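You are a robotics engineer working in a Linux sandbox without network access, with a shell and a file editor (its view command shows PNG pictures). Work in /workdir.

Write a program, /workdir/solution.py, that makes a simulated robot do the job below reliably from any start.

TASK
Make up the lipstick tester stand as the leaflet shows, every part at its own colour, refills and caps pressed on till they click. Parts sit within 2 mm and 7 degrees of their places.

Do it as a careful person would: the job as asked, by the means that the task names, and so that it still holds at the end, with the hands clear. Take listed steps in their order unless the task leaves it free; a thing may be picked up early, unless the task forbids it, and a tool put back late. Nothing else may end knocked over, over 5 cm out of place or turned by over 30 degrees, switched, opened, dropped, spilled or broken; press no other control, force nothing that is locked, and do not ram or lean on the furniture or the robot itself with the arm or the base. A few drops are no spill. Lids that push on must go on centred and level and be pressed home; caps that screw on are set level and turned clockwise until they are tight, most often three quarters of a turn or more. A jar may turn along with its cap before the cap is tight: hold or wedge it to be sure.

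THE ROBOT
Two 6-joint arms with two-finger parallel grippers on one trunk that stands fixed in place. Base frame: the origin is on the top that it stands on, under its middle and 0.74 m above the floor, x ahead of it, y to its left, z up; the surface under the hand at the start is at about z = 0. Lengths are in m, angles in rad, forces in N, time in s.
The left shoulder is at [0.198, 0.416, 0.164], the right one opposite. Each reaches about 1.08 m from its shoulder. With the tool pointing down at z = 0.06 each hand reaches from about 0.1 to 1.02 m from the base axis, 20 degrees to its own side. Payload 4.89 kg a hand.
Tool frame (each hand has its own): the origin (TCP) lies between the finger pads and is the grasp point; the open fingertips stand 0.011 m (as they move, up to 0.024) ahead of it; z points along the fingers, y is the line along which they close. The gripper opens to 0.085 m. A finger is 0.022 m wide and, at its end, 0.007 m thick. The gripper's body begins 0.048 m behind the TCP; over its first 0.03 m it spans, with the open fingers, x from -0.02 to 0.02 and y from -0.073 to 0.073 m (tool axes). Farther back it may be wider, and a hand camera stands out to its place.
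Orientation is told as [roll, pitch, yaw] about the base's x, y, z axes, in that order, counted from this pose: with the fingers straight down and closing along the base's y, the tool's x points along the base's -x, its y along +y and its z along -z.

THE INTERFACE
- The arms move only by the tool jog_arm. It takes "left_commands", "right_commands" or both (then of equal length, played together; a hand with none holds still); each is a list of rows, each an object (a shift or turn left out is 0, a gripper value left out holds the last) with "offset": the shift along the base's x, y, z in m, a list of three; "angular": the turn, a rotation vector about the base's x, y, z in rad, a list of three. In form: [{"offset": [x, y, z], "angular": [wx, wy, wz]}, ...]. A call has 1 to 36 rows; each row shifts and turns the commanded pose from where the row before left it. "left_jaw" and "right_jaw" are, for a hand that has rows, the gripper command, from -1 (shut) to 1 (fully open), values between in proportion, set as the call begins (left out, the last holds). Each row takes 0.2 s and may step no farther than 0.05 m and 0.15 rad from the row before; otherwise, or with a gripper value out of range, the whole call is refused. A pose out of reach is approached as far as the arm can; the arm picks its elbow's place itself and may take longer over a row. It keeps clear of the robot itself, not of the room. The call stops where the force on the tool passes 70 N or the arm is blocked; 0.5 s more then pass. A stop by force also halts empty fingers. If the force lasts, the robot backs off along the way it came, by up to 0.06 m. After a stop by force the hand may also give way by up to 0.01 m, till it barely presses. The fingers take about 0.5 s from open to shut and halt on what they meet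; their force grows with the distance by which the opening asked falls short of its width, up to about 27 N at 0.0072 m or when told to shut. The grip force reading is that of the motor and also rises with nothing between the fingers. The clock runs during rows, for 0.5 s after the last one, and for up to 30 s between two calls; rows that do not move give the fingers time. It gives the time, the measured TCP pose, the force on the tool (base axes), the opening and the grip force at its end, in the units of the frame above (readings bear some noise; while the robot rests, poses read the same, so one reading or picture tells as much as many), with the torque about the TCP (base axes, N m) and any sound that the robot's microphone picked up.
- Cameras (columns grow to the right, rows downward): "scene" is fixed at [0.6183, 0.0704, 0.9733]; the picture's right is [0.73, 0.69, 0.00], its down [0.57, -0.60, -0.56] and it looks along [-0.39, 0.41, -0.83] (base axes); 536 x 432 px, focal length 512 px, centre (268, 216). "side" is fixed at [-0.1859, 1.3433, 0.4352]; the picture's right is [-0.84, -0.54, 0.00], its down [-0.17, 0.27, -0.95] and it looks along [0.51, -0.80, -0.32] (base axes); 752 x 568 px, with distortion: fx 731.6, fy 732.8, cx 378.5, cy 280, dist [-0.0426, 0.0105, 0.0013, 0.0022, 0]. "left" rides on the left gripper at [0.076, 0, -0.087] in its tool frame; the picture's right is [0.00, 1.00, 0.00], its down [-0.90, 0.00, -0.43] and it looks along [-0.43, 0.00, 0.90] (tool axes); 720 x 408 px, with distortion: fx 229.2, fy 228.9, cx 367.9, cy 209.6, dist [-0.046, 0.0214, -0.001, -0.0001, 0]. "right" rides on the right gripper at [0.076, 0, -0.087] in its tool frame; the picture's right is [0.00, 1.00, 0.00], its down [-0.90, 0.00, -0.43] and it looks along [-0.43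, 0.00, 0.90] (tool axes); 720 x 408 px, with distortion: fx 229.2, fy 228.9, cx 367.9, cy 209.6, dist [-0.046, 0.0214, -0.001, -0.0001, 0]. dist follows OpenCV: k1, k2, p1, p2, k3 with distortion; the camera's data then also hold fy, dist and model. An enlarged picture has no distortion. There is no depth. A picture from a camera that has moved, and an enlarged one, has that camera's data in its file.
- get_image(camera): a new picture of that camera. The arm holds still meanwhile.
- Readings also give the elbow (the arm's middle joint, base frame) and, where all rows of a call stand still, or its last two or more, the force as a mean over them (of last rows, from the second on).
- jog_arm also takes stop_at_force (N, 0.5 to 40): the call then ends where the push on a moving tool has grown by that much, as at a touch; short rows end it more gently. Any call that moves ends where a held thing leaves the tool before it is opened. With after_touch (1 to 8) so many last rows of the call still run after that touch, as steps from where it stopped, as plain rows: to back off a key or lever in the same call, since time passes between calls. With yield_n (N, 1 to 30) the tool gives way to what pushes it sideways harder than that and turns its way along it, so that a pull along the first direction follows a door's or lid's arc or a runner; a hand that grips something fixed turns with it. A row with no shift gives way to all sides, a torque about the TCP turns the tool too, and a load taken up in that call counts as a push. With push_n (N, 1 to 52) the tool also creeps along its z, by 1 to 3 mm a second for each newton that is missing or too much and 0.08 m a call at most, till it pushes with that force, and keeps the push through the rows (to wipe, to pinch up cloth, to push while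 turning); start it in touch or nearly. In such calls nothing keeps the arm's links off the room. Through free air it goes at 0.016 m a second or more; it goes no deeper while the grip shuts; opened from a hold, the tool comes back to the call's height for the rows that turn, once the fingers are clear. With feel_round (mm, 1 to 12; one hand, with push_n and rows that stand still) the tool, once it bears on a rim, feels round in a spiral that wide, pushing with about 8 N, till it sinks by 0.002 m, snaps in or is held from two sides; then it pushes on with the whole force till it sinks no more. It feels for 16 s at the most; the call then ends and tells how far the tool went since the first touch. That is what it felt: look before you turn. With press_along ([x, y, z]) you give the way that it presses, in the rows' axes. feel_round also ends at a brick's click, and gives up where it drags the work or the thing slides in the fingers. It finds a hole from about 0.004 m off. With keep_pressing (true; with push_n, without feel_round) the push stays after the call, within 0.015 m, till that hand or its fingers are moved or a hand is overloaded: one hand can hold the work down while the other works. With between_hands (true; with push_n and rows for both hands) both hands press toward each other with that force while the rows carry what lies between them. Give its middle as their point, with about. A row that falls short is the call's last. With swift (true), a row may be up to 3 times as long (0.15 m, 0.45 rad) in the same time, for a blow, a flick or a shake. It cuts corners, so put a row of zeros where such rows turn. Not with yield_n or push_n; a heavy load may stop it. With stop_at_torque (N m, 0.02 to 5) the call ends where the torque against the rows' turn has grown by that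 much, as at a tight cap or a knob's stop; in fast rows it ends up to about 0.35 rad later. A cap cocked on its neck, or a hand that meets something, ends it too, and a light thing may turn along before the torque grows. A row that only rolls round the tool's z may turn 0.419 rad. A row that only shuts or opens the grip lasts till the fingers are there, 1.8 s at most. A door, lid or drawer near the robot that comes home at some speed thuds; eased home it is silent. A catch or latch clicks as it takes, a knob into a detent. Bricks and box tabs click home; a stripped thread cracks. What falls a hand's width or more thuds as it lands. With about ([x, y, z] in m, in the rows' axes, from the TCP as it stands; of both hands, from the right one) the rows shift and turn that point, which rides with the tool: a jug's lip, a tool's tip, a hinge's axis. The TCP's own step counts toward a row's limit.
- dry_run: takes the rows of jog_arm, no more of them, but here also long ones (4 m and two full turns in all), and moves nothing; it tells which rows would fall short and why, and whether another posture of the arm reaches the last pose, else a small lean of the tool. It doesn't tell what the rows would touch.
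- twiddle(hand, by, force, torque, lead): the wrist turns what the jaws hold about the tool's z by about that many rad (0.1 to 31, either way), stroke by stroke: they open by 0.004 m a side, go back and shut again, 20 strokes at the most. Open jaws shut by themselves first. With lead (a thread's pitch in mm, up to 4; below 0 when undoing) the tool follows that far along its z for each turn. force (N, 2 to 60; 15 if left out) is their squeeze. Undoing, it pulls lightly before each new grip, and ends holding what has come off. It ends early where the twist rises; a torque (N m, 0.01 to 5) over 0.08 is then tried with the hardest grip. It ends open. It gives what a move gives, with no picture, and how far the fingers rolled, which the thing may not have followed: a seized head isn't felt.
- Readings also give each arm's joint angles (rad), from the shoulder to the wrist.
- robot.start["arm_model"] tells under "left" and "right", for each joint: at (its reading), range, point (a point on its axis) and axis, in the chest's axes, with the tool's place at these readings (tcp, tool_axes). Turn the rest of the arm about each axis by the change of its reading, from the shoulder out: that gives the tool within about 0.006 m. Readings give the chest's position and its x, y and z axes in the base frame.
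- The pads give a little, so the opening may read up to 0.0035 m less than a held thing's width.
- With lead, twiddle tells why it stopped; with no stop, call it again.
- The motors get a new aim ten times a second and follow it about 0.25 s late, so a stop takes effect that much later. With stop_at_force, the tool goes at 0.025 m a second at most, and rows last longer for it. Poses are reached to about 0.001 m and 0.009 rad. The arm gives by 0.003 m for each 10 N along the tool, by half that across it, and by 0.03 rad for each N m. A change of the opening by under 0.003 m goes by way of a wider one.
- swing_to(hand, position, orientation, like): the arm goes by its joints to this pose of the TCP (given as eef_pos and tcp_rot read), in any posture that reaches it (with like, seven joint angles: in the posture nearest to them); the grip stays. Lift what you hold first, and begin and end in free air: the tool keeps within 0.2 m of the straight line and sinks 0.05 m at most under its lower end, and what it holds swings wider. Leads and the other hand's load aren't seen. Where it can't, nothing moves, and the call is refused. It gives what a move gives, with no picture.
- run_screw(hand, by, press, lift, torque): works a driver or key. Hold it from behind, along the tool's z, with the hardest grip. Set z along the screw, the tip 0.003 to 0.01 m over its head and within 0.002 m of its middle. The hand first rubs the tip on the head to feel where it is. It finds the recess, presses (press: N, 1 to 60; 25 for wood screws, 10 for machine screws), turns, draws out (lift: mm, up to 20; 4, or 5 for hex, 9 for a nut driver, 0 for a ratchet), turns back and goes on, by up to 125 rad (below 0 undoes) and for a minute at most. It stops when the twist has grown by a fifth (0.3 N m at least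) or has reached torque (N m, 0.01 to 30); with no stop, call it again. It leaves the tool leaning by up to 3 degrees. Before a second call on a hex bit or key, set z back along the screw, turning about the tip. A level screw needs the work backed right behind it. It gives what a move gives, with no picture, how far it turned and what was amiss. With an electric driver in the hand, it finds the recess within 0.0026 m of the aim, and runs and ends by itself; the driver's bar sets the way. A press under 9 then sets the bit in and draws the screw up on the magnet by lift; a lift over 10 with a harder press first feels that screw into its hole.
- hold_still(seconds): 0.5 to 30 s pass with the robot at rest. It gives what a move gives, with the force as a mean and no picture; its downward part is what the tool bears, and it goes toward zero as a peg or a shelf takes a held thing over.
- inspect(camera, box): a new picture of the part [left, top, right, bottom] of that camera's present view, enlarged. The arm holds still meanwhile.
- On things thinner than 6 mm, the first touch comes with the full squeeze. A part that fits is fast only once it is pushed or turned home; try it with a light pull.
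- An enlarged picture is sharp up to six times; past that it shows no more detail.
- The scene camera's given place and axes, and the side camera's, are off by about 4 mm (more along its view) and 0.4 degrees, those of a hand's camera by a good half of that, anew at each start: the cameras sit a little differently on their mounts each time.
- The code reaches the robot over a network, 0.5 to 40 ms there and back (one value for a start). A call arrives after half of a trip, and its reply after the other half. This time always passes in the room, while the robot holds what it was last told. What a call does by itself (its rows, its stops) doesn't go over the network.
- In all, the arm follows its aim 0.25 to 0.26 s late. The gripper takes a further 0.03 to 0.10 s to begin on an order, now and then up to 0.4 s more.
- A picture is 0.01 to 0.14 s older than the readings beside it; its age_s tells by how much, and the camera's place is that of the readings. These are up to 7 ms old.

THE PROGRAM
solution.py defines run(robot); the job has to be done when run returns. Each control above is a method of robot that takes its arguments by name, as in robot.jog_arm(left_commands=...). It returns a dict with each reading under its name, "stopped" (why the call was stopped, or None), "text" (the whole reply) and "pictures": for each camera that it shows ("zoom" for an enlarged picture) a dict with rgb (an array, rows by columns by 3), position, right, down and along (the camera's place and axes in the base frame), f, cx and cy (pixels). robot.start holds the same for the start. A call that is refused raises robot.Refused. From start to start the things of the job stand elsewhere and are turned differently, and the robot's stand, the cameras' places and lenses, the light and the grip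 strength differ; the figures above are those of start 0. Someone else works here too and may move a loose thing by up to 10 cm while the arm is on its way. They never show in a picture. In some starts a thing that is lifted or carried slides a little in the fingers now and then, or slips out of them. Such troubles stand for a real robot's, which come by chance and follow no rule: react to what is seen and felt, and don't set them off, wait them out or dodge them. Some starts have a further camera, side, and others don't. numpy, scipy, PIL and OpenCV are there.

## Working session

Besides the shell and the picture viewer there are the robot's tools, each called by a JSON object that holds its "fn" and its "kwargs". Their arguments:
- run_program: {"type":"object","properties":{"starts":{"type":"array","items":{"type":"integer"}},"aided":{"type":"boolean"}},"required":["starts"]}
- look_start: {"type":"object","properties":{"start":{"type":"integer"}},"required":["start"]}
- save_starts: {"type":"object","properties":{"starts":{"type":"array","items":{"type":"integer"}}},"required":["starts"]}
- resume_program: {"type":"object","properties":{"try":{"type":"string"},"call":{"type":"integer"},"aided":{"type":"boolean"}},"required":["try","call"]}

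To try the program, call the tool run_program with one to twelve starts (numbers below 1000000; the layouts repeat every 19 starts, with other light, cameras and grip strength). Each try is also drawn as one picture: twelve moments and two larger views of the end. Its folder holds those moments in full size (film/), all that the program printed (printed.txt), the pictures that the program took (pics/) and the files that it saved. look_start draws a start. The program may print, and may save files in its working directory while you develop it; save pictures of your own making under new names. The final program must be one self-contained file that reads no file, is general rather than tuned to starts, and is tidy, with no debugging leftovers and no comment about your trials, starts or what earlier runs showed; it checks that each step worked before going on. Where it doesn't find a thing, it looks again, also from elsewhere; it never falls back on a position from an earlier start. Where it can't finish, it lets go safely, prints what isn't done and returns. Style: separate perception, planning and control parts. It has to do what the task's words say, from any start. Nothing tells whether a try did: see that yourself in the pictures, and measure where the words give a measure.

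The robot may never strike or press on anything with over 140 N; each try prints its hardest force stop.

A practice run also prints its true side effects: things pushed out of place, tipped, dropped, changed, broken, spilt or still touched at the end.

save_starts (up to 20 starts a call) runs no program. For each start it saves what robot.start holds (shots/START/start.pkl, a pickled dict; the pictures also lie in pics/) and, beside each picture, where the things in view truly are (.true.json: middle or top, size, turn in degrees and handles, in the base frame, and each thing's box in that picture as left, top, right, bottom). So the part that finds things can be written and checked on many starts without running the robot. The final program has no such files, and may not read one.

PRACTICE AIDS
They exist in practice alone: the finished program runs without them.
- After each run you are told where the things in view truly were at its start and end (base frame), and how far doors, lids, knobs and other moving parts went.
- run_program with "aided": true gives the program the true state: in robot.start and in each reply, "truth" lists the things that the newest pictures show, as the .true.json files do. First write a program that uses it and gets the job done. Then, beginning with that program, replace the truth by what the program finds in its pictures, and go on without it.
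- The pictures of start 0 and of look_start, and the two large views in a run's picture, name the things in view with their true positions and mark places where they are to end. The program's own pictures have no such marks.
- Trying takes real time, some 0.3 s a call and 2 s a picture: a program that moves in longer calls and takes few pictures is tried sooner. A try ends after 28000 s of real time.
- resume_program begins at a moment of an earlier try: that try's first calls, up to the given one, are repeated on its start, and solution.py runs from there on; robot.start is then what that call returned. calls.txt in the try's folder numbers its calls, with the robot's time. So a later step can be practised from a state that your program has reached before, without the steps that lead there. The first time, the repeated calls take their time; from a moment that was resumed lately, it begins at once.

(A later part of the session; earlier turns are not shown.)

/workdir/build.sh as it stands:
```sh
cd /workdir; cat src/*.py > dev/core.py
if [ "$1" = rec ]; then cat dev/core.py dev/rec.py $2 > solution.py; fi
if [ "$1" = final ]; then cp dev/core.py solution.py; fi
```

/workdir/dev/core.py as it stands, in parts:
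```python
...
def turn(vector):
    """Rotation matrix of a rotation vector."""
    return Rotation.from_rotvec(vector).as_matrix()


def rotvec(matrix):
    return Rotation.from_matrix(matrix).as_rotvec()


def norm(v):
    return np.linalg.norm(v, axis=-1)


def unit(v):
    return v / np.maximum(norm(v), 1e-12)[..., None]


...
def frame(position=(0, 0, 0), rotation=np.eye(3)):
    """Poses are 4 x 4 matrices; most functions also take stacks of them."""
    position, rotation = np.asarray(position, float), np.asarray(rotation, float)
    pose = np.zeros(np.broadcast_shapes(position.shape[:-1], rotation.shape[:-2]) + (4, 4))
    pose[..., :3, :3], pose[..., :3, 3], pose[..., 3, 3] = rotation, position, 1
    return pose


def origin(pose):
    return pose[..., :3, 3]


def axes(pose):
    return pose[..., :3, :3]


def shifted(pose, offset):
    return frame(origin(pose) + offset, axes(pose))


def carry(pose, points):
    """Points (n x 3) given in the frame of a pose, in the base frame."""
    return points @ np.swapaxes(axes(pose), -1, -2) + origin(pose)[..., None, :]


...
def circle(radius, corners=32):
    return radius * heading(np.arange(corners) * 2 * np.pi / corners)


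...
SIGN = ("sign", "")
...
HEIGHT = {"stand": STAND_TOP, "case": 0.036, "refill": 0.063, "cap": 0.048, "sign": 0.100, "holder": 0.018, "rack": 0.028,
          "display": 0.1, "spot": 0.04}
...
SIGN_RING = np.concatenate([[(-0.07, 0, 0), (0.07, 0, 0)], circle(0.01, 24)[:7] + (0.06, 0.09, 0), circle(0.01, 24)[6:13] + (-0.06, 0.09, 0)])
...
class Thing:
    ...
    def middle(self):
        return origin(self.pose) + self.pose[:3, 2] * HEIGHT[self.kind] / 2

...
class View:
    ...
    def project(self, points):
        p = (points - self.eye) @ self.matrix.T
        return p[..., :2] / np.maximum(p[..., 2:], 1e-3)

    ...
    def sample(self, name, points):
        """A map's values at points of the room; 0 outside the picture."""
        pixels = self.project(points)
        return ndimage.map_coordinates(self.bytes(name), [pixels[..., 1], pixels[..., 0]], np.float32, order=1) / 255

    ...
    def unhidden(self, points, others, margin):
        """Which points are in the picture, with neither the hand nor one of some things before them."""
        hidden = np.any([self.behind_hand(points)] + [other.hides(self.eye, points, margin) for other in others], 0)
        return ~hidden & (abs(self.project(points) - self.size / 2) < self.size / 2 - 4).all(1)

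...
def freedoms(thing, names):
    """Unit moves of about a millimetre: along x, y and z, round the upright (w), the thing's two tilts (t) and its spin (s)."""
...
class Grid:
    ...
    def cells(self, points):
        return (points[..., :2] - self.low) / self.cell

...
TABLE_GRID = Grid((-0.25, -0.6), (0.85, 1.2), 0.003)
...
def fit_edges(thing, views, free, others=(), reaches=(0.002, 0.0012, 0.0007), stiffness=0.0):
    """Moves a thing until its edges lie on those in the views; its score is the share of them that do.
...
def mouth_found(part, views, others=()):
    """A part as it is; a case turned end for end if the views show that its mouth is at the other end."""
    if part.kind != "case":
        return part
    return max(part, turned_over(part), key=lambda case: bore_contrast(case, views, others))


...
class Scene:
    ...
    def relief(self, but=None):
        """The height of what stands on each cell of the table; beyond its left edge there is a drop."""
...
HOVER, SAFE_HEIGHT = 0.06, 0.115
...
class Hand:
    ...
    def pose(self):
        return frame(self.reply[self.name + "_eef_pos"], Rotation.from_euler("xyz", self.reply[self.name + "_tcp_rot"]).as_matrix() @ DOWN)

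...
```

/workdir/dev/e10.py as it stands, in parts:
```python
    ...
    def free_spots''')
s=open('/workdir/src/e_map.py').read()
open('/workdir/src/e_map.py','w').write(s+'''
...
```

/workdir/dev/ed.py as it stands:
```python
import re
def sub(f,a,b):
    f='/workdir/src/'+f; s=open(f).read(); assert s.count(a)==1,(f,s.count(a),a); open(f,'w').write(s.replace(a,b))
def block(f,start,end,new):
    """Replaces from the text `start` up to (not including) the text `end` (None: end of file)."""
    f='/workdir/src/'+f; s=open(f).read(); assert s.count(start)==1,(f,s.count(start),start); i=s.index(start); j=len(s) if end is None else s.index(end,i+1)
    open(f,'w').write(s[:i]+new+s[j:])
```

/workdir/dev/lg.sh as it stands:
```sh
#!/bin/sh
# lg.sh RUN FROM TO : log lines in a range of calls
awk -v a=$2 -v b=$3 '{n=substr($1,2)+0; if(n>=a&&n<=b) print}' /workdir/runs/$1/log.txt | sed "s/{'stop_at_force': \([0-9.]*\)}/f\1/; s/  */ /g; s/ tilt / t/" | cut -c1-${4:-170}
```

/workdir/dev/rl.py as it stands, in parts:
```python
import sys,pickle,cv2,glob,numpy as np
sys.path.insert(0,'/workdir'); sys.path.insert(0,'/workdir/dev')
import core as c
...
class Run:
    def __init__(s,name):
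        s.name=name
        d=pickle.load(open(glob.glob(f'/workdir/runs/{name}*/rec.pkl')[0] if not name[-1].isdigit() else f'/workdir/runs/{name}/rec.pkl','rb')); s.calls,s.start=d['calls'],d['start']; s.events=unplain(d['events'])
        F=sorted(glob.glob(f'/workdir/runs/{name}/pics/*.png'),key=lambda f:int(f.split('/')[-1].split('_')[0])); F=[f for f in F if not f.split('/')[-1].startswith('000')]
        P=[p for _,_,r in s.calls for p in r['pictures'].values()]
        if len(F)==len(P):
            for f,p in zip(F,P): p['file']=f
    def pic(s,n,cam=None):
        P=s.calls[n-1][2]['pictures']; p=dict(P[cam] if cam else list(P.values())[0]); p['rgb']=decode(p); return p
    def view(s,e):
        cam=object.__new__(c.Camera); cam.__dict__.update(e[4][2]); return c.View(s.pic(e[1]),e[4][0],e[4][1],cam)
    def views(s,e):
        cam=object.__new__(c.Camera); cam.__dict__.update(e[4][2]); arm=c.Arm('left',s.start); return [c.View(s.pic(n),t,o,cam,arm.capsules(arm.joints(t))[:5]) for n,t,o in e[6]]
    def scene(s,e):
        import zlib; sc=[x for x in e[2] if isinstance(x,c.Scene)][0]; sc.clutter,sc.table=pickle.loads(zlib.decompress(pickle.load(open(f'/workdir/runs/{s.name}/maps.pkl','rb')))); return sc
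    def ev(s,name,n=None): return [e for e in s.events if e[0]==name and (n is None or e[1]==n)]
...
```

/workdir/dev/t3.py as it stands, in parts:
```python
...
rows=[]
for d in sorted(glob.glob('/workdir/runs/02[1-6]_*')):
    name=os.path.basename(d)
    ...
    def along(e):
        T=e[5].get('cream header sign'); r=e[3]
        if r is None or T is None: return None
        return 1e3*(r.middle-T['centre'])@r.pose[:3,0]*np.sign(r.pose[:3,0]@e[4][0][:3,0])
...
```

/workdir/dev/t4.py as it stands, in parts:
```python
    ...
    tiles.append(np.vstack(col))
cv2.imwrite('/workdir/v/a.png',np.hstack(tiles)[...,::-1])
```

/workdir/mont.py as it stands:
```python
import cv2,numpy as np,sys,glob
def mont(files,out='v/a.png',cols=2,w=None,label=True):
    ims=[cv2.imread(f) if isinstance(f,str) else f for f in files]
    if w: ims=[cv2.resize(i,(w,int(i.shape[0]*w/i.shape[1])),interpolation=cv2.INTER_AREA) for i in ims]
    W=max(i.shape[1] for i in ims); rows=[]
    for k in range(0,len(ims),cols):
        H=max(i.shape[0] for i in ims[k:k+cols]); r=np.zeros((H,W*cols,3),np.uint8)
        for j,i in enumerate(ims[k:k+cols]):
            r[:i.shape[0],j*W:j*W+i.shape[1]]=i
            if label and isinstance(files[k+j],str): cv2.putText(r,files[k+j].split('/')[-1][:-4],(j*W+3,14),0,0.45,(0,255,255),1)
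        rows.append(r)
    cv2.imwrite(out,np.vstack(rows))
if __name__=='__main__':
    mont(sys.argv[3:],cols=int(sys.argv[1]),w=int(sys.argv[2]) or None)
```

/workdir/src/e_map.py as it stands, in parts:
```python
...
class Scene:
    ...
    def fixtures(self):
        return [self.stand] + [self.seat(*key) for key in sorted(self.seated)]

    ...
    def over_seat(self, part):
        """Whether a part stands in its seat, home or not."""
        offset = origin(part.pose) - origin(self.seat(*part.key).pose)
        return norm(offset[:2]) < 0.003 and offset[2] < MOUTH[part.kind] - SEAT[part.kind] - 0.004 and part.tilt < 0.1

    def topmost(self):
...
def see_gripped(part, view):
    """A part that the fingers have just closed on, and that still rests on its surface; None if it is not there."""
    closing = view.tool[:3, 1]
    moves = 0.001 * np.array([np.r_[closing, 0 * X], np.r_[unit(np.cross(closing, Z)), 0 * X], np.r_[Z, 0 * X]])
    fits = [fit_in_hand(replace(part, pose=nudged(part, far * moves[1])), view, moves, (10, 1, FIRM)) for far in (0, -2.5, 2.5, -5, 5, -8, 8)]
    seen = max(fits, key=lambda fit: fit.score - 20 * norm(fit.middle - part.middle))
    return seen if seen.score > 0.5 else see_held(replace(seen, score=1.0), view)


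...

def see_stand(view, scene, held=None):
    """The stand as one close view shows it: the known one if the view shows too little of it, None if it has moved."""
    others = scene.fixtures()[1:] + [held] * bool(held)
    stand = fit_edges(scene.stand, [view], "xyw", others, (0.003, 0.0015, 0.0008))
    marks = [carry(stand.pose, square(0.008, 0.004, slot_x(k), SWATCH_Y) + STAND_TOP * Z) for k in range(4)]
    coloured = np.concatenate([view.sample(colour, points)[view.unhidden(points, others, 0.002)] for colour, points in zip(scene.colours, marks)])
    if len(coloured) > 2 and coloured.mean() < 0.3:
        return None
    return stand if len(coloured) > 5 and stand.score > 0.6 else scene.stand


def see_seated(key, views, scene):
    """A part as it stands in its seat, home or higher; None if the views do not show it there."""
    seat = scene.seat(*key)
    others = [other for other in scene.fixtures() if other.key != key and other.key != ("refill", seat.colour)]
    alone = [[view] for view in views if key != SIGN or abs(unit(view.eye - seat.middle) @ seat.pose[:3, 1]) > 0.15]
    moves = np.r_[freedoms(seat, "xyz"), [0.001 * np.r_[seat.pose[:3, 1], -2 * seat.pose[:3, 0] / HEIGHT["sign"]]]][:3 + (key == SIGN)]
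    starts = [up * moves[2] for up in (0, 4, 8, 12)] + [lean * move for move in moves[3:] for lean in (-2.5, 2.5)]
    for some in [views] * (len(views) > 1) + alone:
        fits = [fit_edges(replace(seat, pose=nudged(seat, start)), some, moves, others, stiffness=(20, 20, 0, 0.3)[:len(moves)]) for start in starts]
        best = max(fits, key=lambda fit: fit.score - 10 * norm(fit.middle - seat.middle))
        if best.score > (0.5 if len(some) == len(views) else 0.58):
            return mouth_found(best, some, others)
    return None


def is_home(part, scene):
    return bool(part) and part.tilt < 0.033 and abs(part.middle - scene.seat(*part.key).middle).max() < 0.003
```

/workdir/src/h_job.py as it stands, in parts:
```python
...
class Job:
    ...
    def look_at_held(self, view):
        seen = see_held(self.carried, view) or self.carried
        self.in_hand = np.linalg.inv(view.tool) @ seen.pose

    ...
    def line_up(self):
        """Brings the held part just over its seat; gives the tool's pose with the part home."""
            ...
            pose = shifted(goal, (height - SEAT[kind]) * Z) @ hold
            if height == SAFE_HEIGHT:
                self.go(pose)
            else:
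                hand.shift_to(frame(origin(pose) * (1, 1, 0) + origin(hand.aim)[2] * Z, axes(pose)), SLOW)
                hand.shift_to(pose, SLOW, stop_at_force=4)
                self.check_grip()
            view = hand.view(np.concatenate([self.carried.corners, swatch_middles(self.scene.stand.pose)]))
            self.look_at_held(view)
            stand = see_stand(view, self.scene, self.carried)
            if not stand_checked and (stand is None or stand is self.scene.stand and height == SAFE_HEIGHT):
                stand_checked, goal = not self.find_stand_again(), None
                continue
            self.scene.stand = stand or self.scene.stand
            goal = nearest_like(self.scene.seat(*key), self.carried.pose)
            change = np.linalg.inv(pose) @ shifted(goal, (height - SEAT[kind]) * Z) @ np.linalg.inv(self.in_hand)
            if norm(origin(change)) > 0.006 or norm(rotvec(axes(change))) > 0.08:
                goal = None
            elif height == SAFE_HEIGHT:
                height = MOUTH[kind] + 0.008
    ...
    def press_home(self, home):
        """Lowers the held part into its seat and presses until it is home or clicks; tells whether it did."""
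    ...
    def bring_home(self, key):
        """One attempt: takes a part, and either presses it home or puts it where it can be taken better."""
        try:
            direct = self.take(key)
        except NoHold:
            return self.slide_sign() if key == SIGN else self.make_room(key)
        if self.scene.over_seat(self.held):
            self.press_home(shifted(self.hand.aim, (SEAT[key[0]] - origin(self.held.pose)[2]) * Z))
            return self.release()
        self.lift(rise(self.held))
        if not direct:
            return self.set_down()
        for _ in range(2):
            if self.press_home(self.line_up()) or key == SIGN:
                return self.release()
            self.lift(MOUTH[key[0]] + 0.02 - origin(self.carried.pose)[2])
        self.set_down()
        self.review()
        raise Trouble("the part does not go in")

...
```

```bash
cd /workdir && python3 - <<'E'
import sys; sys.path.insert(0,'dev')
from ed import *
sub('e_map.py','''def see_stand(view, scene, held=None):''','''def by_its_end(sign, view):
    """The sign, seen edge-on over the black stand, moved along its length till its end lies where the picture darkens most."""
    eye, ring = carry(np.linalg.inv(sign.pose), view.eye[None])[0], SIGN_RING[:, [0, 2, 1]]
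    outward, slides = np.sign(eye[0]) * X, np.arange(-0.008, 0.008, 0.0002)
    end = ring[np.argmax(unit(ring - eye) @ outward)]
    lines = carry(sign.pose, end + slides[:, None] * outward + np.array([-0.0007, 0, 0.0007])[:, None, None] * Y)
    fall = -ndimage.gaussian_filter1d(np.log(view.sample("light", lines).mean(0) + 0.02), 3, order=1) * (abs(slides) < 0.006)
    if unit(eye - end)[2] < 0.8 or fall.max() < 0.03 or not view.unhidden(lines[1], (), 0).all():
        return sign
    return replace(sign, pose=sign.pose @ frame(slides[fall.argmax()] * outward))


def see_stand(view, scene, held=None):''')
E
sh build.sh; cat > dev/t5.py <<'E'
import sys,os; sys.path.insert(0,'/workdir/dev')
from rl import *
tiles=[]
for d in sorted(glob.glob('/workdir/runs/02[1-6]_*')):
    name=os.path.basename(d)
    if not os.path.exists(d+'/rec.pkl'): continue
    R=Run(name)
    es=[e for e in R.events if e[0]=='see_held' and e[2][0].kind=='sign' and e[3] is not None and R.ev('see_stand',e[1])]
    out=[]
    for e in es[-2:]:
        v=R.view(e); s=e[3]; t=c.by_its_end(s,v); T=e[5]['cream header sign']
        sg=np.sign(s.pose[:3,0]@v.tool[:3,0])
        out.append('%d d%.1f %s'%(e[1],1e3*sg*(t.middle-s.middle)@s.pose[:3,0],'same' if t is s else 'err %.1f'%(1e3*sg*(t.middle-T['centre'])@s.pose[:3,0])))
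        p=v.project(c.carry(t.pose,np.array([[sg*0.07,0,0]])))[0]; k=3
        M=np.array([[k,0,-k*(p[0]-14)],[0,k,-k*(p[1]-20)]],float)
        im=cv2.warpAffine(R.pic(e[1])['rgb'],M,(28*k,40*k),flags=cv2.INTER_CUBIC); cv2.circle(im,(14*k,20*k),2,(255,0,0),-1)
        cv2.putText(im,name[9:],(2,112),0,0.4,(0,255,0)); tiles.append(im)
    print(name,out)
while len(tiles)%12: tiles.append(0*tiles[0])
cv2.imwrite('/workdir/v/a.png',np.vstack([np.hstack(tiles[i:i+12]) for i in range(0,len(tiles),12)])[...,::-1])
E
OMP_NUM_THREADS=1 python3 dev/t5.py
```

```text
021_start11 ['96 d0.2 err -0.1', '99 d0.2 err 0.5']
022_start11 []
023_start11 []
024_start110 ['448 d0.2 err -0.1', '451 d-0.0 err -0.3']
024_start111 ['296 d0.4 err 0.6', '299 d0.2 err -0.2']
024_start112 []
024_start113 []
024_start114 ['417 d0.2 err -0.1', '420 d0.0 same']
024_start115 []
024_start116 ['316 d0.0 err 0.2', '319 d1.6 err 1.5']
024_start117 ['310 d2.0 err -0.7', '313 d1.8 err -0.3']
025_start118 ['302 d0.2 err -0.3', '305 d0.0 err 0.3']
025_start119 ['300 d0.2 err 0.4', '303 d0.2 err 0.7']
025_start120 []
025_start121 ['315 d0.4 err -0.6', '318 d0.0 same']
025_start122 ['341 d0.4 err -0.8', '344 d0.0 same']
025_start123 ['303 d0.2 err -0.2', '306 d0.0 same']
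025_start124 ['316 d0.2 err 0.8', '319 d0.0 same']
025_start125 ['339 d0.2 err -0.3', '342 d0.0 err -0.6']
025_start126 ['340 d0.2 err -0.1', '343 d0.0 err -0.3']
025_start127 ['369 d0.0 err 0.8', '372 d0.0 err 0.6']
026_start128 ['314 d2.0 err 0.6', '317 d2.2 err 0.6']
026_start129 ['325 d0.4 err 0.1', '328 d0.2 err 0.7']
026_start130 ['322 d0.4 err -1.4', '325 d0.2 err -1.8']
026_start131 ['328 d0.4 err 0.8', '331 d0.2 err 0.0']
026_start132 []
026_start133 ['319 d0.2 err 0.1', '322 d0.2 err 0.6']
026_start134 []
026_start135 ['309 d0.2 err 0.1', '312 d0.0 err -0.1']
026_start136 ['308 d0.2 err -0.6', '311 d0.0 same']
026_start139 ['324 d0.2 err 0.2', '327 d2.6 err 3.0']
```

View /workdir/v/a.png

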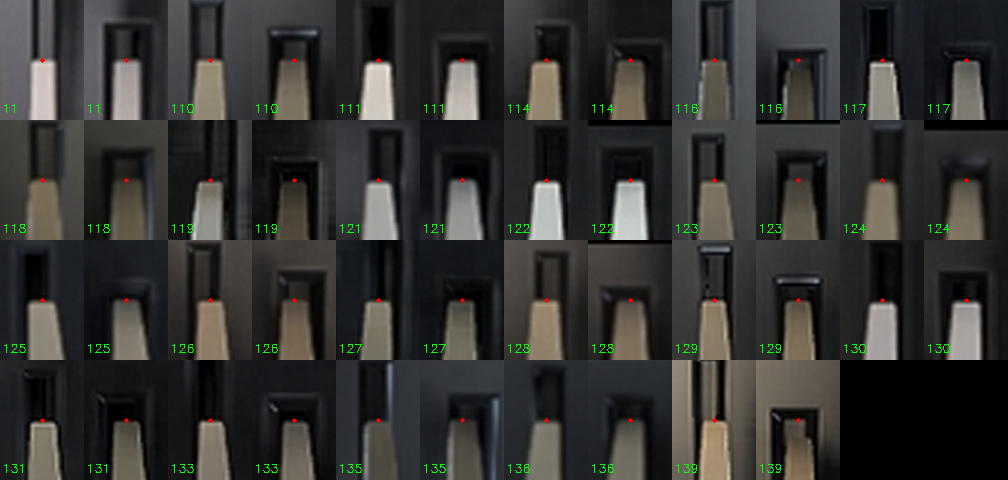

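```bash
cd /workdir && python3 - <<'E'
import sys; sys.path.insert(0,'dev')
from ed import *
sub('h_job.py','''            self.look_at_held(view)
            stand = see_stand''','''            self.look_at_held(view)
            if key == SIGN and height == SAFE_HEIGHT:
                self.in_hand = np.linalg.inv(view.tool) @ by_its_end(self.carried, view).pose
            stand = see_stand''')
sub('h_job.py','''        for _ in range(2):
            if self.press_home(self.line_up()) or key == SIGN:
''','''        for last_try in (False, True):
            if self.press_home(self.line_up()) or key == SIGN and last_try:
''')
block('e_map.py','def see_seated(','def is_home(','''def ways_to_sit(seat):
    """Poses of a part in its seat: home or higher, and for the sign also leaning, or rocked with one end up on the rim."""
    poses = [shifted(seat.pose, up * Z) for up in (0, 0.004, 0.008, 0.012)]
    for side in (1, -1) if seat.kind == "sign" else ():
        poses += [seat.pose @ frame(0 * X, turn(side * 0.05 * X)), seat.pose @ frame((side * 0.003, 0, 0.007), turn(-side * 0.1 * Y))]
    return [replace(seat, pose=pose) for pose in poses]


def see_seated(key, views, scene):
    """A part as it stands in its seat, home or not; None if the views do not show it there."""
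    seat = scene.seat(*key)
    others = [other for other in scene.fixtures() if other.key != key and other.key != ("refill", seat.colour)]
    alone = [[view] for view in views if key != SIGN or abs(unit(view.eye - seat.middle) @ seat.pose[:3, 1]) > 0.15]
    moves = np.r_[freedoms(seat, "xyz"), [0.001 * np.r_[seat.pose[:3, 1], -2 * seat.pose[:3, 0] / HEIGHT["sign"]]]][:3 + (key == SIGN)]
    for some in [views] * (len(views) > 1) + alone:
        fits = [fit_edges(start, some, moves, others, stiffness=(20, 20, 0, 0.3)[:len(moves)]) for start in ways_to_sit(seat)]
        best = max(fits, key=lambda fit: fit.score - 10 * norm(fit.middle - seat.middle))
        if best.score > (0.5 if len(some) == len(views) else 0.58):
            return mouth_found(best, some, others)
    return None


''')
sub('e_map.py','- 0.004 and part.tilt < 0.1\n','- 0.004 and part.tilt < 0.085\n')
E
sh build.sh; cat > dev/t6.py <<'E'
import sys,os; sys.path.insert(0,'/workdir/dev')
from rl import *
for d in sorted(glob.glob('/workdir/runs/02[4-6]_*')):
    name=os.path.basename(d)
    R=Run(name); out=[]
    for e in R.events:
        if e[0]=='see_seated' and e[2][0]==c.SIGN and len(e[6])>1:
            sc=R.scene(e); vs=R.views(e); s=c.see_seated(c.SIGN,vs,sc); T=e[5]['cream header sign']
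            seat=sc.seat(*c.SIGN); others=[o for o in sc.fixtures() if o.key!=c.SIGN]
            moves = np.r_[c.freedoms(seat, "xyz"), [0.001 * np.r_[seat.pose[:3, 1], -2 * seat.pose[:3, 0] / 0.1]]]
            f=[c.fit_edges(st,vs,moves,others,stiffness=(20,20,0,0.3)).score for st in c.ways_to_sit(seat)]
            out.append('%d %s true t%d z%.3f | flat %.2f rocked %.2f'%(e[1],s and 's%.2f t%.1f z%.4f home %s'%(s.score,np.degrees(s.tilt),s.middle[2],c.is_home(s,sc)),T['tilt'],T['centre'][2],max(f[:5]+f[6:7]),max(f[5],f[7])))
    for o in out: print(name,o)
E
OMP_NUM_THREADS=1 python3 dev/t6.py
```

```text
024_start110 464 s0.61 t3.3 z0.0631 home False true t4 z0.062 | flat 0.61 rocked 0.29
024_start110 482 s0.81 t0.0 z0.0612 home True true t0 z0.062 | flat 0.81 rocked 0.34
024_start110 488 s0.78 t0.1 z0.0618 home True true t0 z0.062 | flat 0.78 rocked 0.46
024_start111 312 s0.79 t3.7 z0.0621 home False true t4 z0.062 | flat 0.79 rocked 0.32
024_start111 330 s0.74 t0.1 z0.0622 home True true t0 z0.062 | flat 0.74 rocked 0.35
024_start111 336 s0.87 t0.0 z0.0626 home True true t0 z0.062 | flat 0.87 rocked 0.49
024_start114 433 s0.89 t3.7 z0.0619 home False true t4 z0.062 | flat 0.89 rocked 0.28
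024_start114 451 s0.94 t2.8 z0.0619 home False true t3 z0.062 | flat 0.94 rocked 0.43
024_start114 469 s0.92 t0.1 z0.0617 home True true t0 z0.062 | flat 0.92 rocked 0.32
024_start114 475 s0.91 t0.1 z0.0618 home True true t0 z0.062 | flat 0.91 rocked 0.33
024_start116 332 s0.93 t3.7 z0.0622 home False true t4 z0.062 | flat 0.93 rocked 0.31
024_start116 350 s0.93 t0.2 z0.0623 home True true t0 z0.062 | flat 0.93 rocked 0.36
024_start116 356 s0.89 t0.2 z0.0621 home True true t0 z0.062 | flat 0.89 rocked 0.42
024_start117 326 s0.54 t2.5 z0.0621 home False true t4 z0.062 | flat 0.54 rocked 0.38
024_start117 344 s0.92 t0.3 z0.0625 home True true t0 z0.062 | flat 0.92 rocked 0.46
024_start117 350 s0.84 t0.5 z0.0628 home True true t0 z0.062 | flat 0.84 rocked 0.44
025_start118 317 s0.87 t0.3 z0.0626 home True true t0 z0.062 | flat 0.87 rocked 0.53
025_start118 323 s0.86 t0.1 z0.0633 home True true t0 z0.062 | flat 0.86 rocked 0.49
025_start119 315 s0.83 t0.1 z0.0611 home True true t0 z0.062 | flat 0.83 rocked 0.33
025_start119 321 s0.86 t0.0 z0.0623 home True true t0 z0.062 | flat 0.86 rocked 0.47
025_start121 330 s0.90 t0.2 z0.0625 home True true t0 z0.062 | flat 0.90 rocked 0.31
025_start121 336 s0.92 t0.0 z0.0621 home True true t0 z0.062 | flat 0.92 rocked 0.29
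025_start122 356 s0.84 t0.1 z0.0625 home True true t0 z0.062 | flat 0.84 rocked 0.36
025_start122 362 s0.92 t0.1 z0.0626 home True true t0 z0.062 | flat 0.92 rocked 0.37
025_start123 318 s0.70 t0.3 z0.0631 home True true t0 z0.062 | flat 0.70 rocked 0.43
025_start123 324 s0.79 t0.3 z0.0623 home True true t0 z0.062 | flat 0.79 rocked 0.49
025_start124 331 s0.85 t0.0 z0.0620 home True true t0 z0.062 | flat 0.85 rocked 0.37
025_start124 337 s0.85 t0.2 z0.0617 home True true t0 z0.062 | flat 0.85 rocked 0.26
025_start125 355 s0.88 t0.1 z0.0619 home True true t0 z0.062 | flat 0.88 rocked 0.47
025_start125 361 s0.83 t0.2 z0.0629 home True true t0 z0.062 | flat 0.83 rocked 0.47
025_start126 355 s0.87 t0.0 z0.0627 home True true t0 z0.062 | flat 0.87 rocked 0.41
025_start126 361 s0.79 t0.2 z0.0627 home True true t0 z0.062 | flat 0.79 rocked 0.36
025_start127 384 s0.87 t0.2 z0.0627 home True true t0 z0.062 | flat 0.87 rocked 0.40
025_start127 390 s0.81 t0.2 z0.0624 home True true t0 z0.062 | flat 0.81 rocked 0.38
026_start128 329 s0.53 t1.0 z0.0627 home True true t6 z0.069 | flat 0.53 rocked 0.50
026_start128 335 s0.59 t0.7 z0.0629 home True true t6 z0.069 | flat 0.61 rocked 0.56
026_start129 340 s0.82 t0.0 z0.0617 home True true t0 z0.062 | flat 0.82 rocked 0.49
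026_start129 346 s0.88 t0.0 z0.0619 home True true t0 z0.062 | flat 0.88 rocked 0.52
026_start130 337 s0.91 t0.3 z0.0625 home True true t0 z0.062 | flat 0.91 rocked 0.39
026_start130 343 s0.88 t0.1 z0.0623 home True true t0 z0.062 | flat 0.88 rocked 0.46
026_start131 344 s0.78 t0.1 z0.0624 home True true t0 z0.062 | flat 0.78 rocked 0.41
026_start131 350 s0.69 t0.1 z0.0625 home True true t0 z0.062 | flat 0.69 rocked 0.31
026_start133 334 s0.85 t0.1 z0.0627 home True true t0 z0.062 | flat 0.85 rocked 0.34
026_start133 340 s0.85 t0.2 z0.0624 home True true t0 z0.062 | flat 0.85 rocked 0.31
026_start135 324 s0.90 t0.0 z0.0628 home True true t0 z0.062 | flat 0.90 rocked 0.37
026_start135 330 s0.87 t0.2 z0.0626 home True true t0 z0.062 | flat 0.87 rocked 0.39
026_start136 323 s0.80 t0.1 z0.0625 home True true t0 z0.062 | flat 0.80 rocked 0.31
026_start136 329 s0.78 t0.2 z0.0634 home True true t0 z0.062 | flat 0.78 rocked 0.54
026_start139 340 s0.75 t0.1 z0.0617 home True true t0 z0.062 | flat 0.76 rocked 0.46
026_start139 346 s0.75 t0.2 z0.0615 home True true t0 z0.062 | flat 0.75 rocked 0.37
```

```bash
cd /workdir && cat > dev/t7.py <<'E'
import sys,os; sys.path.insert(0,'/workdir/dev')
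from rl import *
R=Run('026_start128')
for e in R.events:
    if e[0]=='see_seated' and e[2][0]==c.SIGN and len(e[6])>1:
        sc=R.scene(e); vs=R.views(e); seat=sc.seat(*c.SIGN); others=[o for o in sc.fixtures() if o.key!=c.SIGN]
        for st in c.ways_to_sit(seat)[5::2]:
            f=c.fit_edges(st,vs,'xyzts',others,(0.005,0.003,0.002,0.001,0.0007))
            rel=np.linalg.inv(seat.pose)@f.pose
            print(e[1],'%.2f'%f.score,np.round(1e3*c.origin(rel),1),np.round(np.degrees(c.rotvec(c.axes(rel))),1))
E
OMP_NUM_THREADS=1 python3 dev/t7.py
```

```text
329 0.81 [7.1 0.2 7.3] [ 0.  -5.9 -0.1]
329 0.36 [-1.6  2.1  9.1] [1.5 4.  0.4]
335 0.85 [7.2 0.1 8.3] [-0.2 -6.1  0.1]
335 0.58 [ 5.   0.2 10.5] [-0.3 -0.6 -0.2]
```

```bash
cd /workdir && python3 - <<'E'
import sys; sys.path.insert(0,'dev')
from ed import *
sub('e_map.py','''        poses += [seat.pose @ frame(0 * X, turn(side * 0.05 * X)), seat.pose @ frame((side * 0.003, 0, 0.007), turn(-side * 0.1 * Y))]
''','''        poses += [seat.pose @ frame(0 * X, turn(side * 0.05 * X))]
        poses += [seat.pose @ frame((side * far, 0, 0.0072), turn(-side * 0.103 * Y)) for far in (0.003, 0.0055, 0.008, 0.0105)]
''')
E
sh build.sh; sed -i 's/max(f\[:5\]+f\[6:7\]),max(f\[5\],f\[7\])/max(f[:5]+f[9:10]),max(f[5:9]+f[10:])/' dev/t6.py;  OMP_NUM_THREADS=1 python3 dev/t6.py | awk '{print $1,$2,$3,$4,$5,$7,$9,$13,$15}' | grep -v " t0\.[0-9] .* True t0 "; sh dev/lg.sh 026_start132 218 300 230 | grep -v "jog f4"
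```

```text
024_start110 464 s0.61 t3.3 z0.0631 False t4 0.61 0.32
024_start111 312 s0.79 t3.7 z0.0621 False t4 0.79 0.36
024_start114 433 s0.89 t3.7 z0.0619 False t4 0.89 0.29
024_start114 451 s0.94 t2.8 z0.0619 False t3 0.94 0.44
024_start116 332 s0.93 t3.7 z0.0622 False t4 0.93 0.33
024_start117 326 s0.54 t2.5 z0.0621 False t4 0.54 0.39
026_start128 329 s0.81 t5.9 z0.0687 False t6 0.53 0.81
026_start128 335 s0.85 t5.9 z0.0699 False t6 0.61 0.85
#221 366s see_gripped orange cap s0.95 d(0.1 -0.0 0.2) a(0.0 0.0 0.0) err (0.4 -0.4 0.2) t0/0
#222 368s line_up 
#223 371s jog {} (375.7 834.0 189.1) F (0.1 0.6 -1.0) w0.0 STOP 11 the held thing left the tool 
#223 371s TROUBLE the part is not in the fingers
#223 371s bring_home [('cap', 'orange')]
#223 371s search [('cap', 'orange')]
#231 386s locate_stand None
#231 386s find_parts pink cap 0.67 err (0.0 -0.6 0.0) t0/0; purple cap 0.64 err (0.5 -0.2 0.0) tilt 0/0; red cap 0.60 err (0.1 -0.3 0.0) tilt 0/0
#231 386s leads (0.411 0.936) (0.113 0.881) (0.030 0.725) (0.067 0.923) | true [([0.411, 0.936, 0.024], 180)]
#237 400s find_parts 
#243 418s find_parts 
#249 436s find_parts 
#283 488s locate_stand stand s0.95 d(-0.2 0.2 0.0) a(0.0 0.0 0.0) err (-0.1 -0.4 0.0) t0/0
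#283 488s find_parts pink cap 0.69 err (-0.5 -0.7 0.0) t0/0; red cap 0.64 err (0.0 0.5 0.0) tilt 0/0; purple cap 0.63 err (0.7 -0.1 0.0) tilt 0/0
#283 488s stand_views 
#289 509s see_stand stand s0.95 d(0.2 -0.1 0.0) a(0.0 0.0 0.0) err (0.1 -0.5 0.0) t0/0
#289 509s see_stand stand s0.90 d(0.6 -0.1 0.0) a(0.0 0.0 0.0) err (0.5 -0.6 0.0) t0/0
#289 509s see_stand same
#289 509s see_seated 3 None
#289 509s leads (0.238 0.567) (0.595 -0.025) (0.081 0.872) (0.545 0.582) (0.537 0.434) (0.249 0.161) | true [([0.411, 0.936, 0.024], 180)]
#295 528s find_parts 
#296 535s jog {} (632.3 -85.4 173.4) F (-3.9 -1.4 3.1) w0.0 STOP 32 the force on the tool passed its limit at 93 N (the readings are from after the stop) 
#296 535s TROUBLE the arm did not get where it was sent
#296 535s bring_home [('cap', 'orange')]
#296 535s search [('cap', 'orange')]
```

```bash
cd /workdir && cat > dev/t8.py <<'E'
import sys,os; sys.path.insert(0,'/workdir/dev')
from rl import *
R=Run('026_start132')
e=R.ev('find_parts',295)[0]; sc=R.scene(e); h=sc.relief(None)
im=cv2.applyColorMap(np.uint8(np.clip(h/0.3,0,1)*255),cv2.COLORMAP_JET); im[(h<=0)&sc.table]=(200,200,200); im[(h<=0)&~sc.table]=(90,90,90)
for n in range(289,297):
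    r=R.calls[n-1][2]
    if 'left_eef_pos' in r:
        print(n,r['left_eef_pos'],r['left_tcp_rot'],r['left_joint angles'])
        cv2.circle(im,tuple(np.int32(c.TABLE_GRID.cells(np.array(r['left_eef_pos'])))),3,(255,0,255),-1)
nm,k,r=R.calls[295]; p=np.array(R.calls[293][2]['left_eef_pos'])
for row in k['left_commands']:
    p=p+row.get('offset',0); cv2.circle(im,tuple(np.int32(c.TABLE_GRID.cells(p))),1,(0,0,0),-1)
print(p)
print(r['text'][:600])
for t in R.start['truth']: 
    if 'leaf' in t['name']: print(t)
im=im[::-1]
a=cv2.resize(R.start['pictures']['scene']['rgb'][...,::-1],(536,432))
im=cv2.resize(im,(int(im.shape[1]*700/im.shape[0]),700))
b=cv2.resize(R.pic(233)['rgb'][...,::-1],(536,268))
cv2.imwrite('/workdir/v/a.png',np.hstack([im,np.vstack([a,b])]))
E
OMP_NUM_THREADS=1 python3 dev/t8.py
```

```text
290 [0.2581, 0.5587, 0.1248] [0.002, -0.005, -0.358] [-1.204, -0.695, 0.0, 2.587, 1.894, 1.566, -1.56]
292 [0.2663, 0.6108, 0.1256] [0.005, -0.003, 2.792] [-1.239, -0.504, 0.0, 2.519, 2.009, 1.574, 1.552]
294 [0.3876, 0.6631, 0.1256] [0.0, -0.002, -1.053] [-0.974, -0.093, 0.0, 2.258, 2.164, 1.571, -2.026]
296 [0.6323, -0.0854, 0.1734] [0.045, 0.007, -1.74] [0.555, 0.661, 0.0, 1.134, 1.836, 1.595, -1.187]
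[ 0.6386 -0.0847  0.1256]
time: 534.8
left_eef_pos: [0.6323, -0.0854, 0.1734]
left_tcp_rot: [0.045, 0.007, -1.74]
left_force: [-3.9, -1.4, 3.1]
left_torque: [-0.02, -0.14, -0.04]
left_gripper_width: 0.0
left_gripper_force: 0.0
left_joint angles: [0.555, 0.661, 0.0, 1.134, 1.836, 1.595, -1.187]
left_elbow: [0.2777, 0.2737, 0.4981]
right_eef_pos: [0.5052, -0.0231, 0.8835]
right_tcp_rot: [1.572, -0.836, -1.075]
right_force: [0.5, -0.9, 0.6]
right_torque: [-0.01, 0.01, 0.01]
right_gripper_width: 0.085
right_gripper_force: 0.1
right_joint angles: [0.504, -0.002, 0.0, 1.054, 2.625, 1.58, 0.735]
right_elbow: [0.0561, -0.4132,
```

View /workdir/v/a.png

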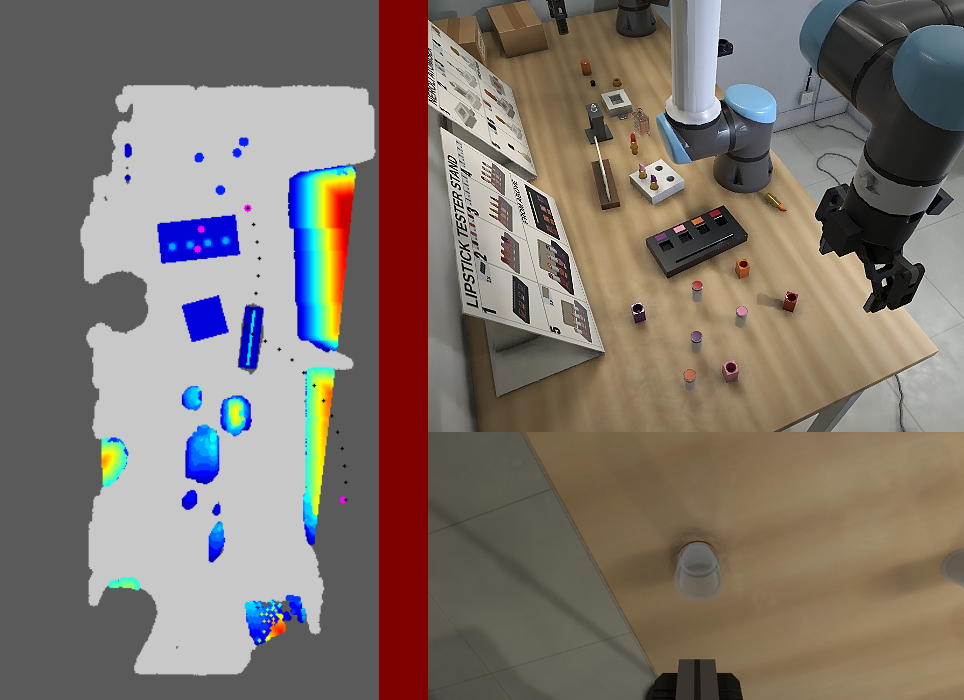

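```bash
cd /workdir && sed -n 175,217p src/c_see.py; sed -n 240,351p src/c_see.py; cat dev/p1.py; cat dev/mkscenes.py; cat dev/lib.py | head -70
```

```text
        """Signed distance of each pixel from the outline of a convex solid, in pixels."""
        hull = cv2.convexHull(np.float32(self.view.project(points)))[:, 0]
        sides = np.roll(hull, -1, 0) - hull
        normals = unit(np.stack([sides[:, 1], -sides[:, 0]], -1))
        return (self.pixels @ normals.T - dot(hull, normals)).max(1)

    def draw(self, kind, pose, blur):
        """How much of each pixel each paint covers."""
        solids = [(carry(pose, solid.points), solid.side) for solid in SHAPES[kind]]
        solids.sort(key=lambda solid: -abs((solid[0].mean(0) - self.view.eye) @ pose[:3, 2]))
        cover = {paint: 0.0 for _, paint in solids}
        for points, paint in solids:
            inside = np.clip(0.5 - self.outside(points) / (1.5 * self.step + blur * self.scale), 0, 1)
            cover = {p: c * (1 - inside) + inside * (p == paint) for p, c in cover.items()}
        return cover

    def mismatch(self, kind, pose, blur):
        cover = self.draw(kind, pose, blur)
        terms = [self.weight * (cover[paint] - seen) * (0.6 if paint == "gold" else 1) for paint, seen in self.seen.items()]
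        return np.concatenate(terms + [0.4 * self.table * cover.get("clear", 0)])

    def likeness(self, thing, whole=True):
        """About 1 where the picture shows just this thing (or its painted end) at this pose, 0 or less where it does not."""
        cover = self.draw(thing.kind, thing.pose, 0)
        seen = dict(self.seen, clear=1 - np.maximum(self.table, sum(self.seen.values())))
        end = SHAPES[thing.kind][-1]
        filled = {paint: (c * seen[paint]).sum() / ((c * np.maximum(self.open, seen[paint])).sum() + 3) for paint, c in cover.items()}
        rim = band(self.outside(carry(thing.pose, end.points)) / self.scale, 0.0015, 0.005, 0.0005)
        spill = (rim * seen[end.side]).sum() / (rim.sum() + 3)
        return (0.3 * filled[end.side] + 0.7 * min(filled.values()) if whole else filled[end.side]) - spill

    def table_round(self, thing):
        """The share of bare table in the band round the thing's outline."""
        rim = self.outside(thing.corners) > 0.002 * self.scale
        return (rim * self.table).sum() / (rim.sum() + 3)


def nudged(thing, change):
    """The thing's pose after a shift and a turn about its middle (six numbers)."""
    spin = cv2.Rodrigues(change[3:])[0]
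    return frame(thing.middle + change[:3] + spin @ (origin(thing.pose) - thing.middle), spin @ axes(thing.pose))




def colour_spots(views, colour):
    """Points in the room at which patches of one colour from several views meet, each with those views."""
    owner = np.concatenate([np.full(len(v.patches(colour)), k) for k, v in enumerate(views)])
    rays = np.concatenate([v.rays(v.patches(colour)) for v in views])
    eyes = np.array([v.eye for v in views])[owner]
    a, b = np.triu_indices(len(rays), 1)
    cross = np.cross(rays[a], rays[b])
    reach = dot(np.cross(eyes[b] - eyes[a], rays[b]), cross) / np.maximum(dot(cross, cross), 1e-9)
    points = eyes[a] + reach[:, None] * rays[a]
    good = (norm(cross) > 0.2) & (abs(dot(eyes[b] - eyes[a], unit(cross))) < 0.007) & (reach > 0.08) & (abs(points[:, 2] - 0.05) < 0.055)
    points, pairs = points[good], np.c_[a, b][good]
    votes = np.clip(1.5 - norm(np.cross(points[:, None] - eyes, rays)) / 0.007, 0, 1)
    unused, spots = np.ones(len(rays), bool), []
    while unused[pairs].all(1).any():
        best = np.argmax((votes @ unused) * unused[pairs].all(1))
        used = np.union1d(np.flatnonzero((votes[best] > 0.3) & unused), pairs[best])
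        across = np.eye(3) - rays[used, :, None] * rays[used, None, :]
        point = np.linalg.solve(across.sum(0), np.einsum("nij,nj->i", across, eyes[used]))
        spots.append((point, sorted({views[k] for k in owner[used]}, key=lambda v: norm(v.eye - point))))
        unused[used] = False
    return spots


def best_views(views, point, count=5):
    """The nearest views that have a free sight of a point."""
    return sorted((v for v in views if v.shows(point)), key=lambda v: -v.scale(point))[:count]


def swatch_middles(pose):
    return carry(pose, np.array([(slot_x(k), SWATCH_Y, STAND_TOP) for k in range(4)]))


def stand_likeness(poses, views, colours=None):
    """How well the views show the stand, with its row of swatches on a dark top, at each of these poses."""
    inner = np.array([square(0.008, 0.004, slot_x(k), SWATCH_Y) + STAND_TOP * Z for k in range(4)])
    gaps = np.array([(slot_x(k - 0.5), SWATCH_Y, STAND_TOP) for k in range(5)])
    top = np.array([(x, y, STAND_TOP) for x in np.linspace(-0.09, 0.09, 5) for y in (-0.01, 0.015, 0.044)])
    scores = []
    for view in views:
        swatches = np.mean([view.sample(colours[k] if colours else "any", carry(poses, inner[k])).mean(-1) for k in range(4)], 0)
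        wrong = view.sample("any", carry(poses, gaps)).mean(-1) + view.sample("table", carry(poses, top)).mean(-1)
        scores.append(swatches - wrong)
    return np.sort(scores, 0)[-4:].mean(0)


def find_stand(views, colours=None):
    """The stand, and the colours of its swatches from one end to the other."""
    poses = []
    for view in views:
        marks = [(colour, point) for colour in COLOURS for point in view.on_level(view.patches(colour), STAND_TOP)]
        for (colour, a), (other, b) in itertools.permutations(marks, 2):
            steps = int(round(norm(b - a) / PITCH))
            if colour != other and 1 <= steps <= 3 and abs(norm(b - a) - steps * PITCH) < 0.004:
                for first in range(4 - steps):
                    if not colours or (colours[first], colours[first + steps]) == (colour, other):
                        poses.append(standing(a, bearing(b - a)) @ frame((-slot_x(first), -SWATCH_Y, -STAND_TOP)))
    if not poses:
        return None, colours
    scores = stand_likeness(np.array(poses), views, colours)
    stand = Thing("stand", "", poses[scores.argmax()], scores.max())
    shares = np.array([sum(v.sample(colour, swatch_middles(stand.pose)) for v in views) for colour in COLOURS])
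    order = max(itertools.permutations(range(4)), key=lambda p: shares[p, range(4)].sum())
    return (stand if stand.score > 0.35 else None), colours or [COLOURS[k] for k in order]


class Grid:
    """Square cells over a part of the table."""

    def __init__(self, low, high, cell):
        self.low, self.cell = np.array(low[:2], float), cell
        self.shape = tuple(int(n) for n in np.ceil((np.array(high[:2]) - self.low) / cell))[::-1]

    def cells(self, points):
        return (points[..., :2] - self.low) / self.cell

    def point(self, row, column):
        return np.r_[self.low + self.cell * np.array([column, row]), 0]

    def warp(self, view, image, height):
        """A view's map as it lies on the level plane at this height."""
        plane = view.matrix @ np.c_[self.cell * X, self.cell * Y, np.r_[self.low, height] - view.eye]
        warped = cv2.warpPerspective(image, plane, self.shape[::-1], flags=cv2.INTER_LINEAR | cv2.WARP_INVERSE_MAP)
        depth = plane[2, 0] * np.arange(self.shape[1]) + plane[2, 1] * np.arange(self.shape[0])[:, None] + plane[2, 2]
        return warped * (depth > 0.03)


TABLE_GRID = Grid((-0.25, -0.6), (0.85, 1.2), 0.003)


def find_sign(views):
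    """The header sign: a pale upright plate in a brown holder."""
    brown = np.sort([TABLE_GRID.warp(v, v["brown"], 0.012) for v in views], 0)[-3:].mean(0)
    smooth = cv2.GaussianBlur(np.float32(brown), (0, 0), 7)
    peaks = np.argwhere((smooth == ndimage.maximum_filter(smooth, 25)) & (smooth > 0.1))
    plate = np.array([(x, 0, z) for x in np.linspace(-0.064, 0.064, 5) for z in (0.03, 0.06, 0.092)])
    ledge = np.array([(x, y, 0.012) for x in np.linspace(-0.068, 0.068, 5) for y in (-0.012, 0.012)])
    signs = []
    for peak in sorted(peaks, key=lambda p: -smooth[tuple(p)])[:6]:
        centre = TABLE_GRID.point(*peak)
        near = best_views(views, centre + 0.05 * Z, 6)
        if len(near) < 2:
            continue
        yaw, far, aside = (a.ravel() for a in np.meshgrid(np.radians(np.arange(0, 180, 4)), np.linspace(-0.05, 0.05, 11), np.linspace(-0.016, 0.016, 9)))
        poses = standing(centre + SIGN_FOOT * Z + far[:, None] * heading(yaw) + aside[:, None] * heading(yaw + np.pi / 2), yaw)
        pale = np.mean([(v.sample("pale", carry(poses, plate)) - v.sample("table", carry(poses, plate))).mean(1) for v in near], 0)
        held = np.mean([v.sample("brown", carry(poses, ledge)).mean(1) for v in near], 0)
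        best = np.argmax(pale + 2 * held)
        sign = fit_shape(Thing("sign", "", poses[best]), near, "xyw")
        signs.append(replace(sign, score=min(sign.score, 2 * held[best])))
    return max((sign for sign in signs if sign.score > 0.15), key=lambda sign: sign.score, default=None)
from lib import *
from core import *
import time
for s in map(int,sys.argv[1:]):
    t0=time.time(); D,cam,V,stand,cols,parts,sign=perceive(s); T=D['truth']
    bias=stand.middle-T['black tester stand']['centre']
    false=[]; got={}
    for p in parts+[sign]:
        t=T[tname(p)]; e=(p.middle-t['centre']-bias)*1000
        if norm(e)<8 and abs(np.degrees(p.tilt)-t['tilt'])<15: got[p.name]=(p.score,norm(e),p,t)
        else: false.append('%s %.2f %s t%.0f'%(p.name,p.score,p.middle.round(2),np.degrees(p.tilt)))
    miss=[n for n in [f'{c} {k}' for c in COLOURS for k in('case','cap','refill')]+['sign'] if n not in got]
    ks=lambda k:[v for n,v in got.items() if n.endswith(k)] or [(0,0)]
    print(s,'%.0fs'%(time.time()-t0),' '.join('%s %.2f/%.1f'%(k,min(v[0] for v in ks(k)),max(v[1] for v in ks(k))) for k in('case','cap','refill','sign')),
      'bore %.2f'%min(bore_contrast(v[2],best_views(V,v[2].middle)) for v in ks('case')),'yaw',max(abs(round(np.degrees(wrap(bearing(v[2].pose[:3,0])-np.radians(v[3]['yaw']),np.pi/2)))) for v in ks('case')),[(round(np.degrees(v[2].tilt)),v[3]['tilt']) for v in ks('refill') if v[2].tilt>.06 or v[3]['tilt']],'MISS' if miss else '',miss or '',false,flush=True)
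from lib import *
from core import *
out={}
for s in range(19):
    D,cam,V,stand,cols,parts,sign=perceive(s); rack=find_rack(V); T=D['truth']
    C=Clutter([np.array([.06,.42,0]),np.array([.06,-.42,0])])
    for v in V: C.add(v,parts+[stand]+[rack]*bool(rack))
    holder=Thing('holder','',shifted(sign.pose,-SIGN_FOOT*Z)); sc=Scene(stand,cols,*C.maps(holder),rack,holder)
    for p in parts+[sign]:
        t=T[tname(p)]
        if norm(p.middle-t['centre'])<0.008:
            if p.kind=='case': p.pose=standing(origin(p.pose),np.radians(t['yaw']))
            if p.kind=='refill' and not t['tilt']: p.pose=standing(p.middle-0.0315*Z)
            if p.tilt>1.: p.pose=shifted(p.pose,(t['centre'][2]-p.middle[2])*Z)
            sc.loose[p.key]=p
    print(s,len(sc.loose),rack and rack.middle.round(2),flush=True)
    out[s]=(sc,D['start'],D['pics'][8]['qr'])
pickle.dump(out,open('scenes.pkl','wb'))
import sys,pickle,cv2,glob,numpy as np
sys.path.insert(0,'/workdir')
from mont import mont
np.set_printoptions(precision=4,suppress=True,linewidth=170)
def load(f):
    D=pickle.load(open(f,'rb'))
    for p in D['pics']: p['rgb']=cv2.imdecode(p.pop('png'),1)
    return D
def survey(s): return load(sorted(glob.glob(f'/workdir/runs/*_start{s}/survey.pkl'))[-1])
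def bgr(p,g=1.): return (255*(p['rgb'][...,::-1]/255.)**g).astype('u1')
def views_of(D,pics=None):
    from core import Camera,View,Arm
    arm=Arm('left',D['start'])
    P=pics or [p for p in D['pics'][4:] if p['cam']=='left']
    cam=Camera(P[0],P[0]['tool']); V=[View(p,p['tool'],p['w'],cam,arm.capsules(arm.joints(p['tool']))[:5]) for p in P]; cam.balance(V); return cam,V
def tname(t): return {'case':'%s lipstick case','cap':'%s-topped cap','refill':'%s lipstick refill','sign':'%scream header sign','stand':'%sblack tester stand'}[t.kind]%t.colour
def overlay(view,things,others=(),reach=0.001,k=1,crop=None,g=0.7):
    from core import Edges,carry
    im=cv2.resize((255*(view.rgb[...,::-1]/255.)**g).astype('u1'),None,fx=k,fy=k,interpolation=cv2.INTER_CUBIC); allp=[]
    for t in things:
        e=Edges(t,view,reach,[o for o in others if o is not t]); P=view.project(carry(t.pose,e.points)); er=e.errors(t.pose); allp.append(view.project(t.corners))
        for p,w,r in zip(P,e.weights/e.trust,er):
            cv2.circle(im,tuple(np.int32(((p+.5)*k-.5)*16)),16,(0,255,0) if w>.4 and abs(r)<2 else (0,0,255),-1,cv2.LINE_AA,4)
    if crop:
        c=(np.concatenate(allp).min(0)+np.concatenate(allp).max(0))/2*k; x,y=np.clip(c-np.array(crop)/2,0,np.maximum(0,np.array(im.shape[1::-1])-crop)).astype(int); im=im[y:y+crop[1],x:x+crop[0]]
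    return im
def perceive(s):
    import core as c
    D=survey(s); cam,V=views_of(D); stand,cols=c.find_stand(V)
    stand=c.calibrate(cam,stand,c.best_views(V,stand.middle,6))
    rack=c.find_rack(V); return D,cam,V,stand,cols,c.find_parts(V,c.Scene(stand,cols,None,None,rack)),c.find_sign(V)
def draw_map(H,table,truth=None,things=()):
    import core as c
    im=cv2.applyColorMap(np.uint8(np.clip(H/0.13,0,1)*255),cv2.COLORMAP_JET); im[H==0]=(0,0,0); im[(H==0)&table]=(70,70,70)
    for n,t in (truth or {}).items():
        P=c.carry(c.standing(t['centre'],np.radians(t['yaw'])),c.square(t['size'][0]/2,t['size'][1]/2)); cv2.polylines(im,[np.int32(c.TABLE_GRID.cells(P))],True,(255,255,255),1)
    return cv2.rotate(im,cv2.ROTATE_90_COUNTERCLOCKWISE)[:,::-1]
```

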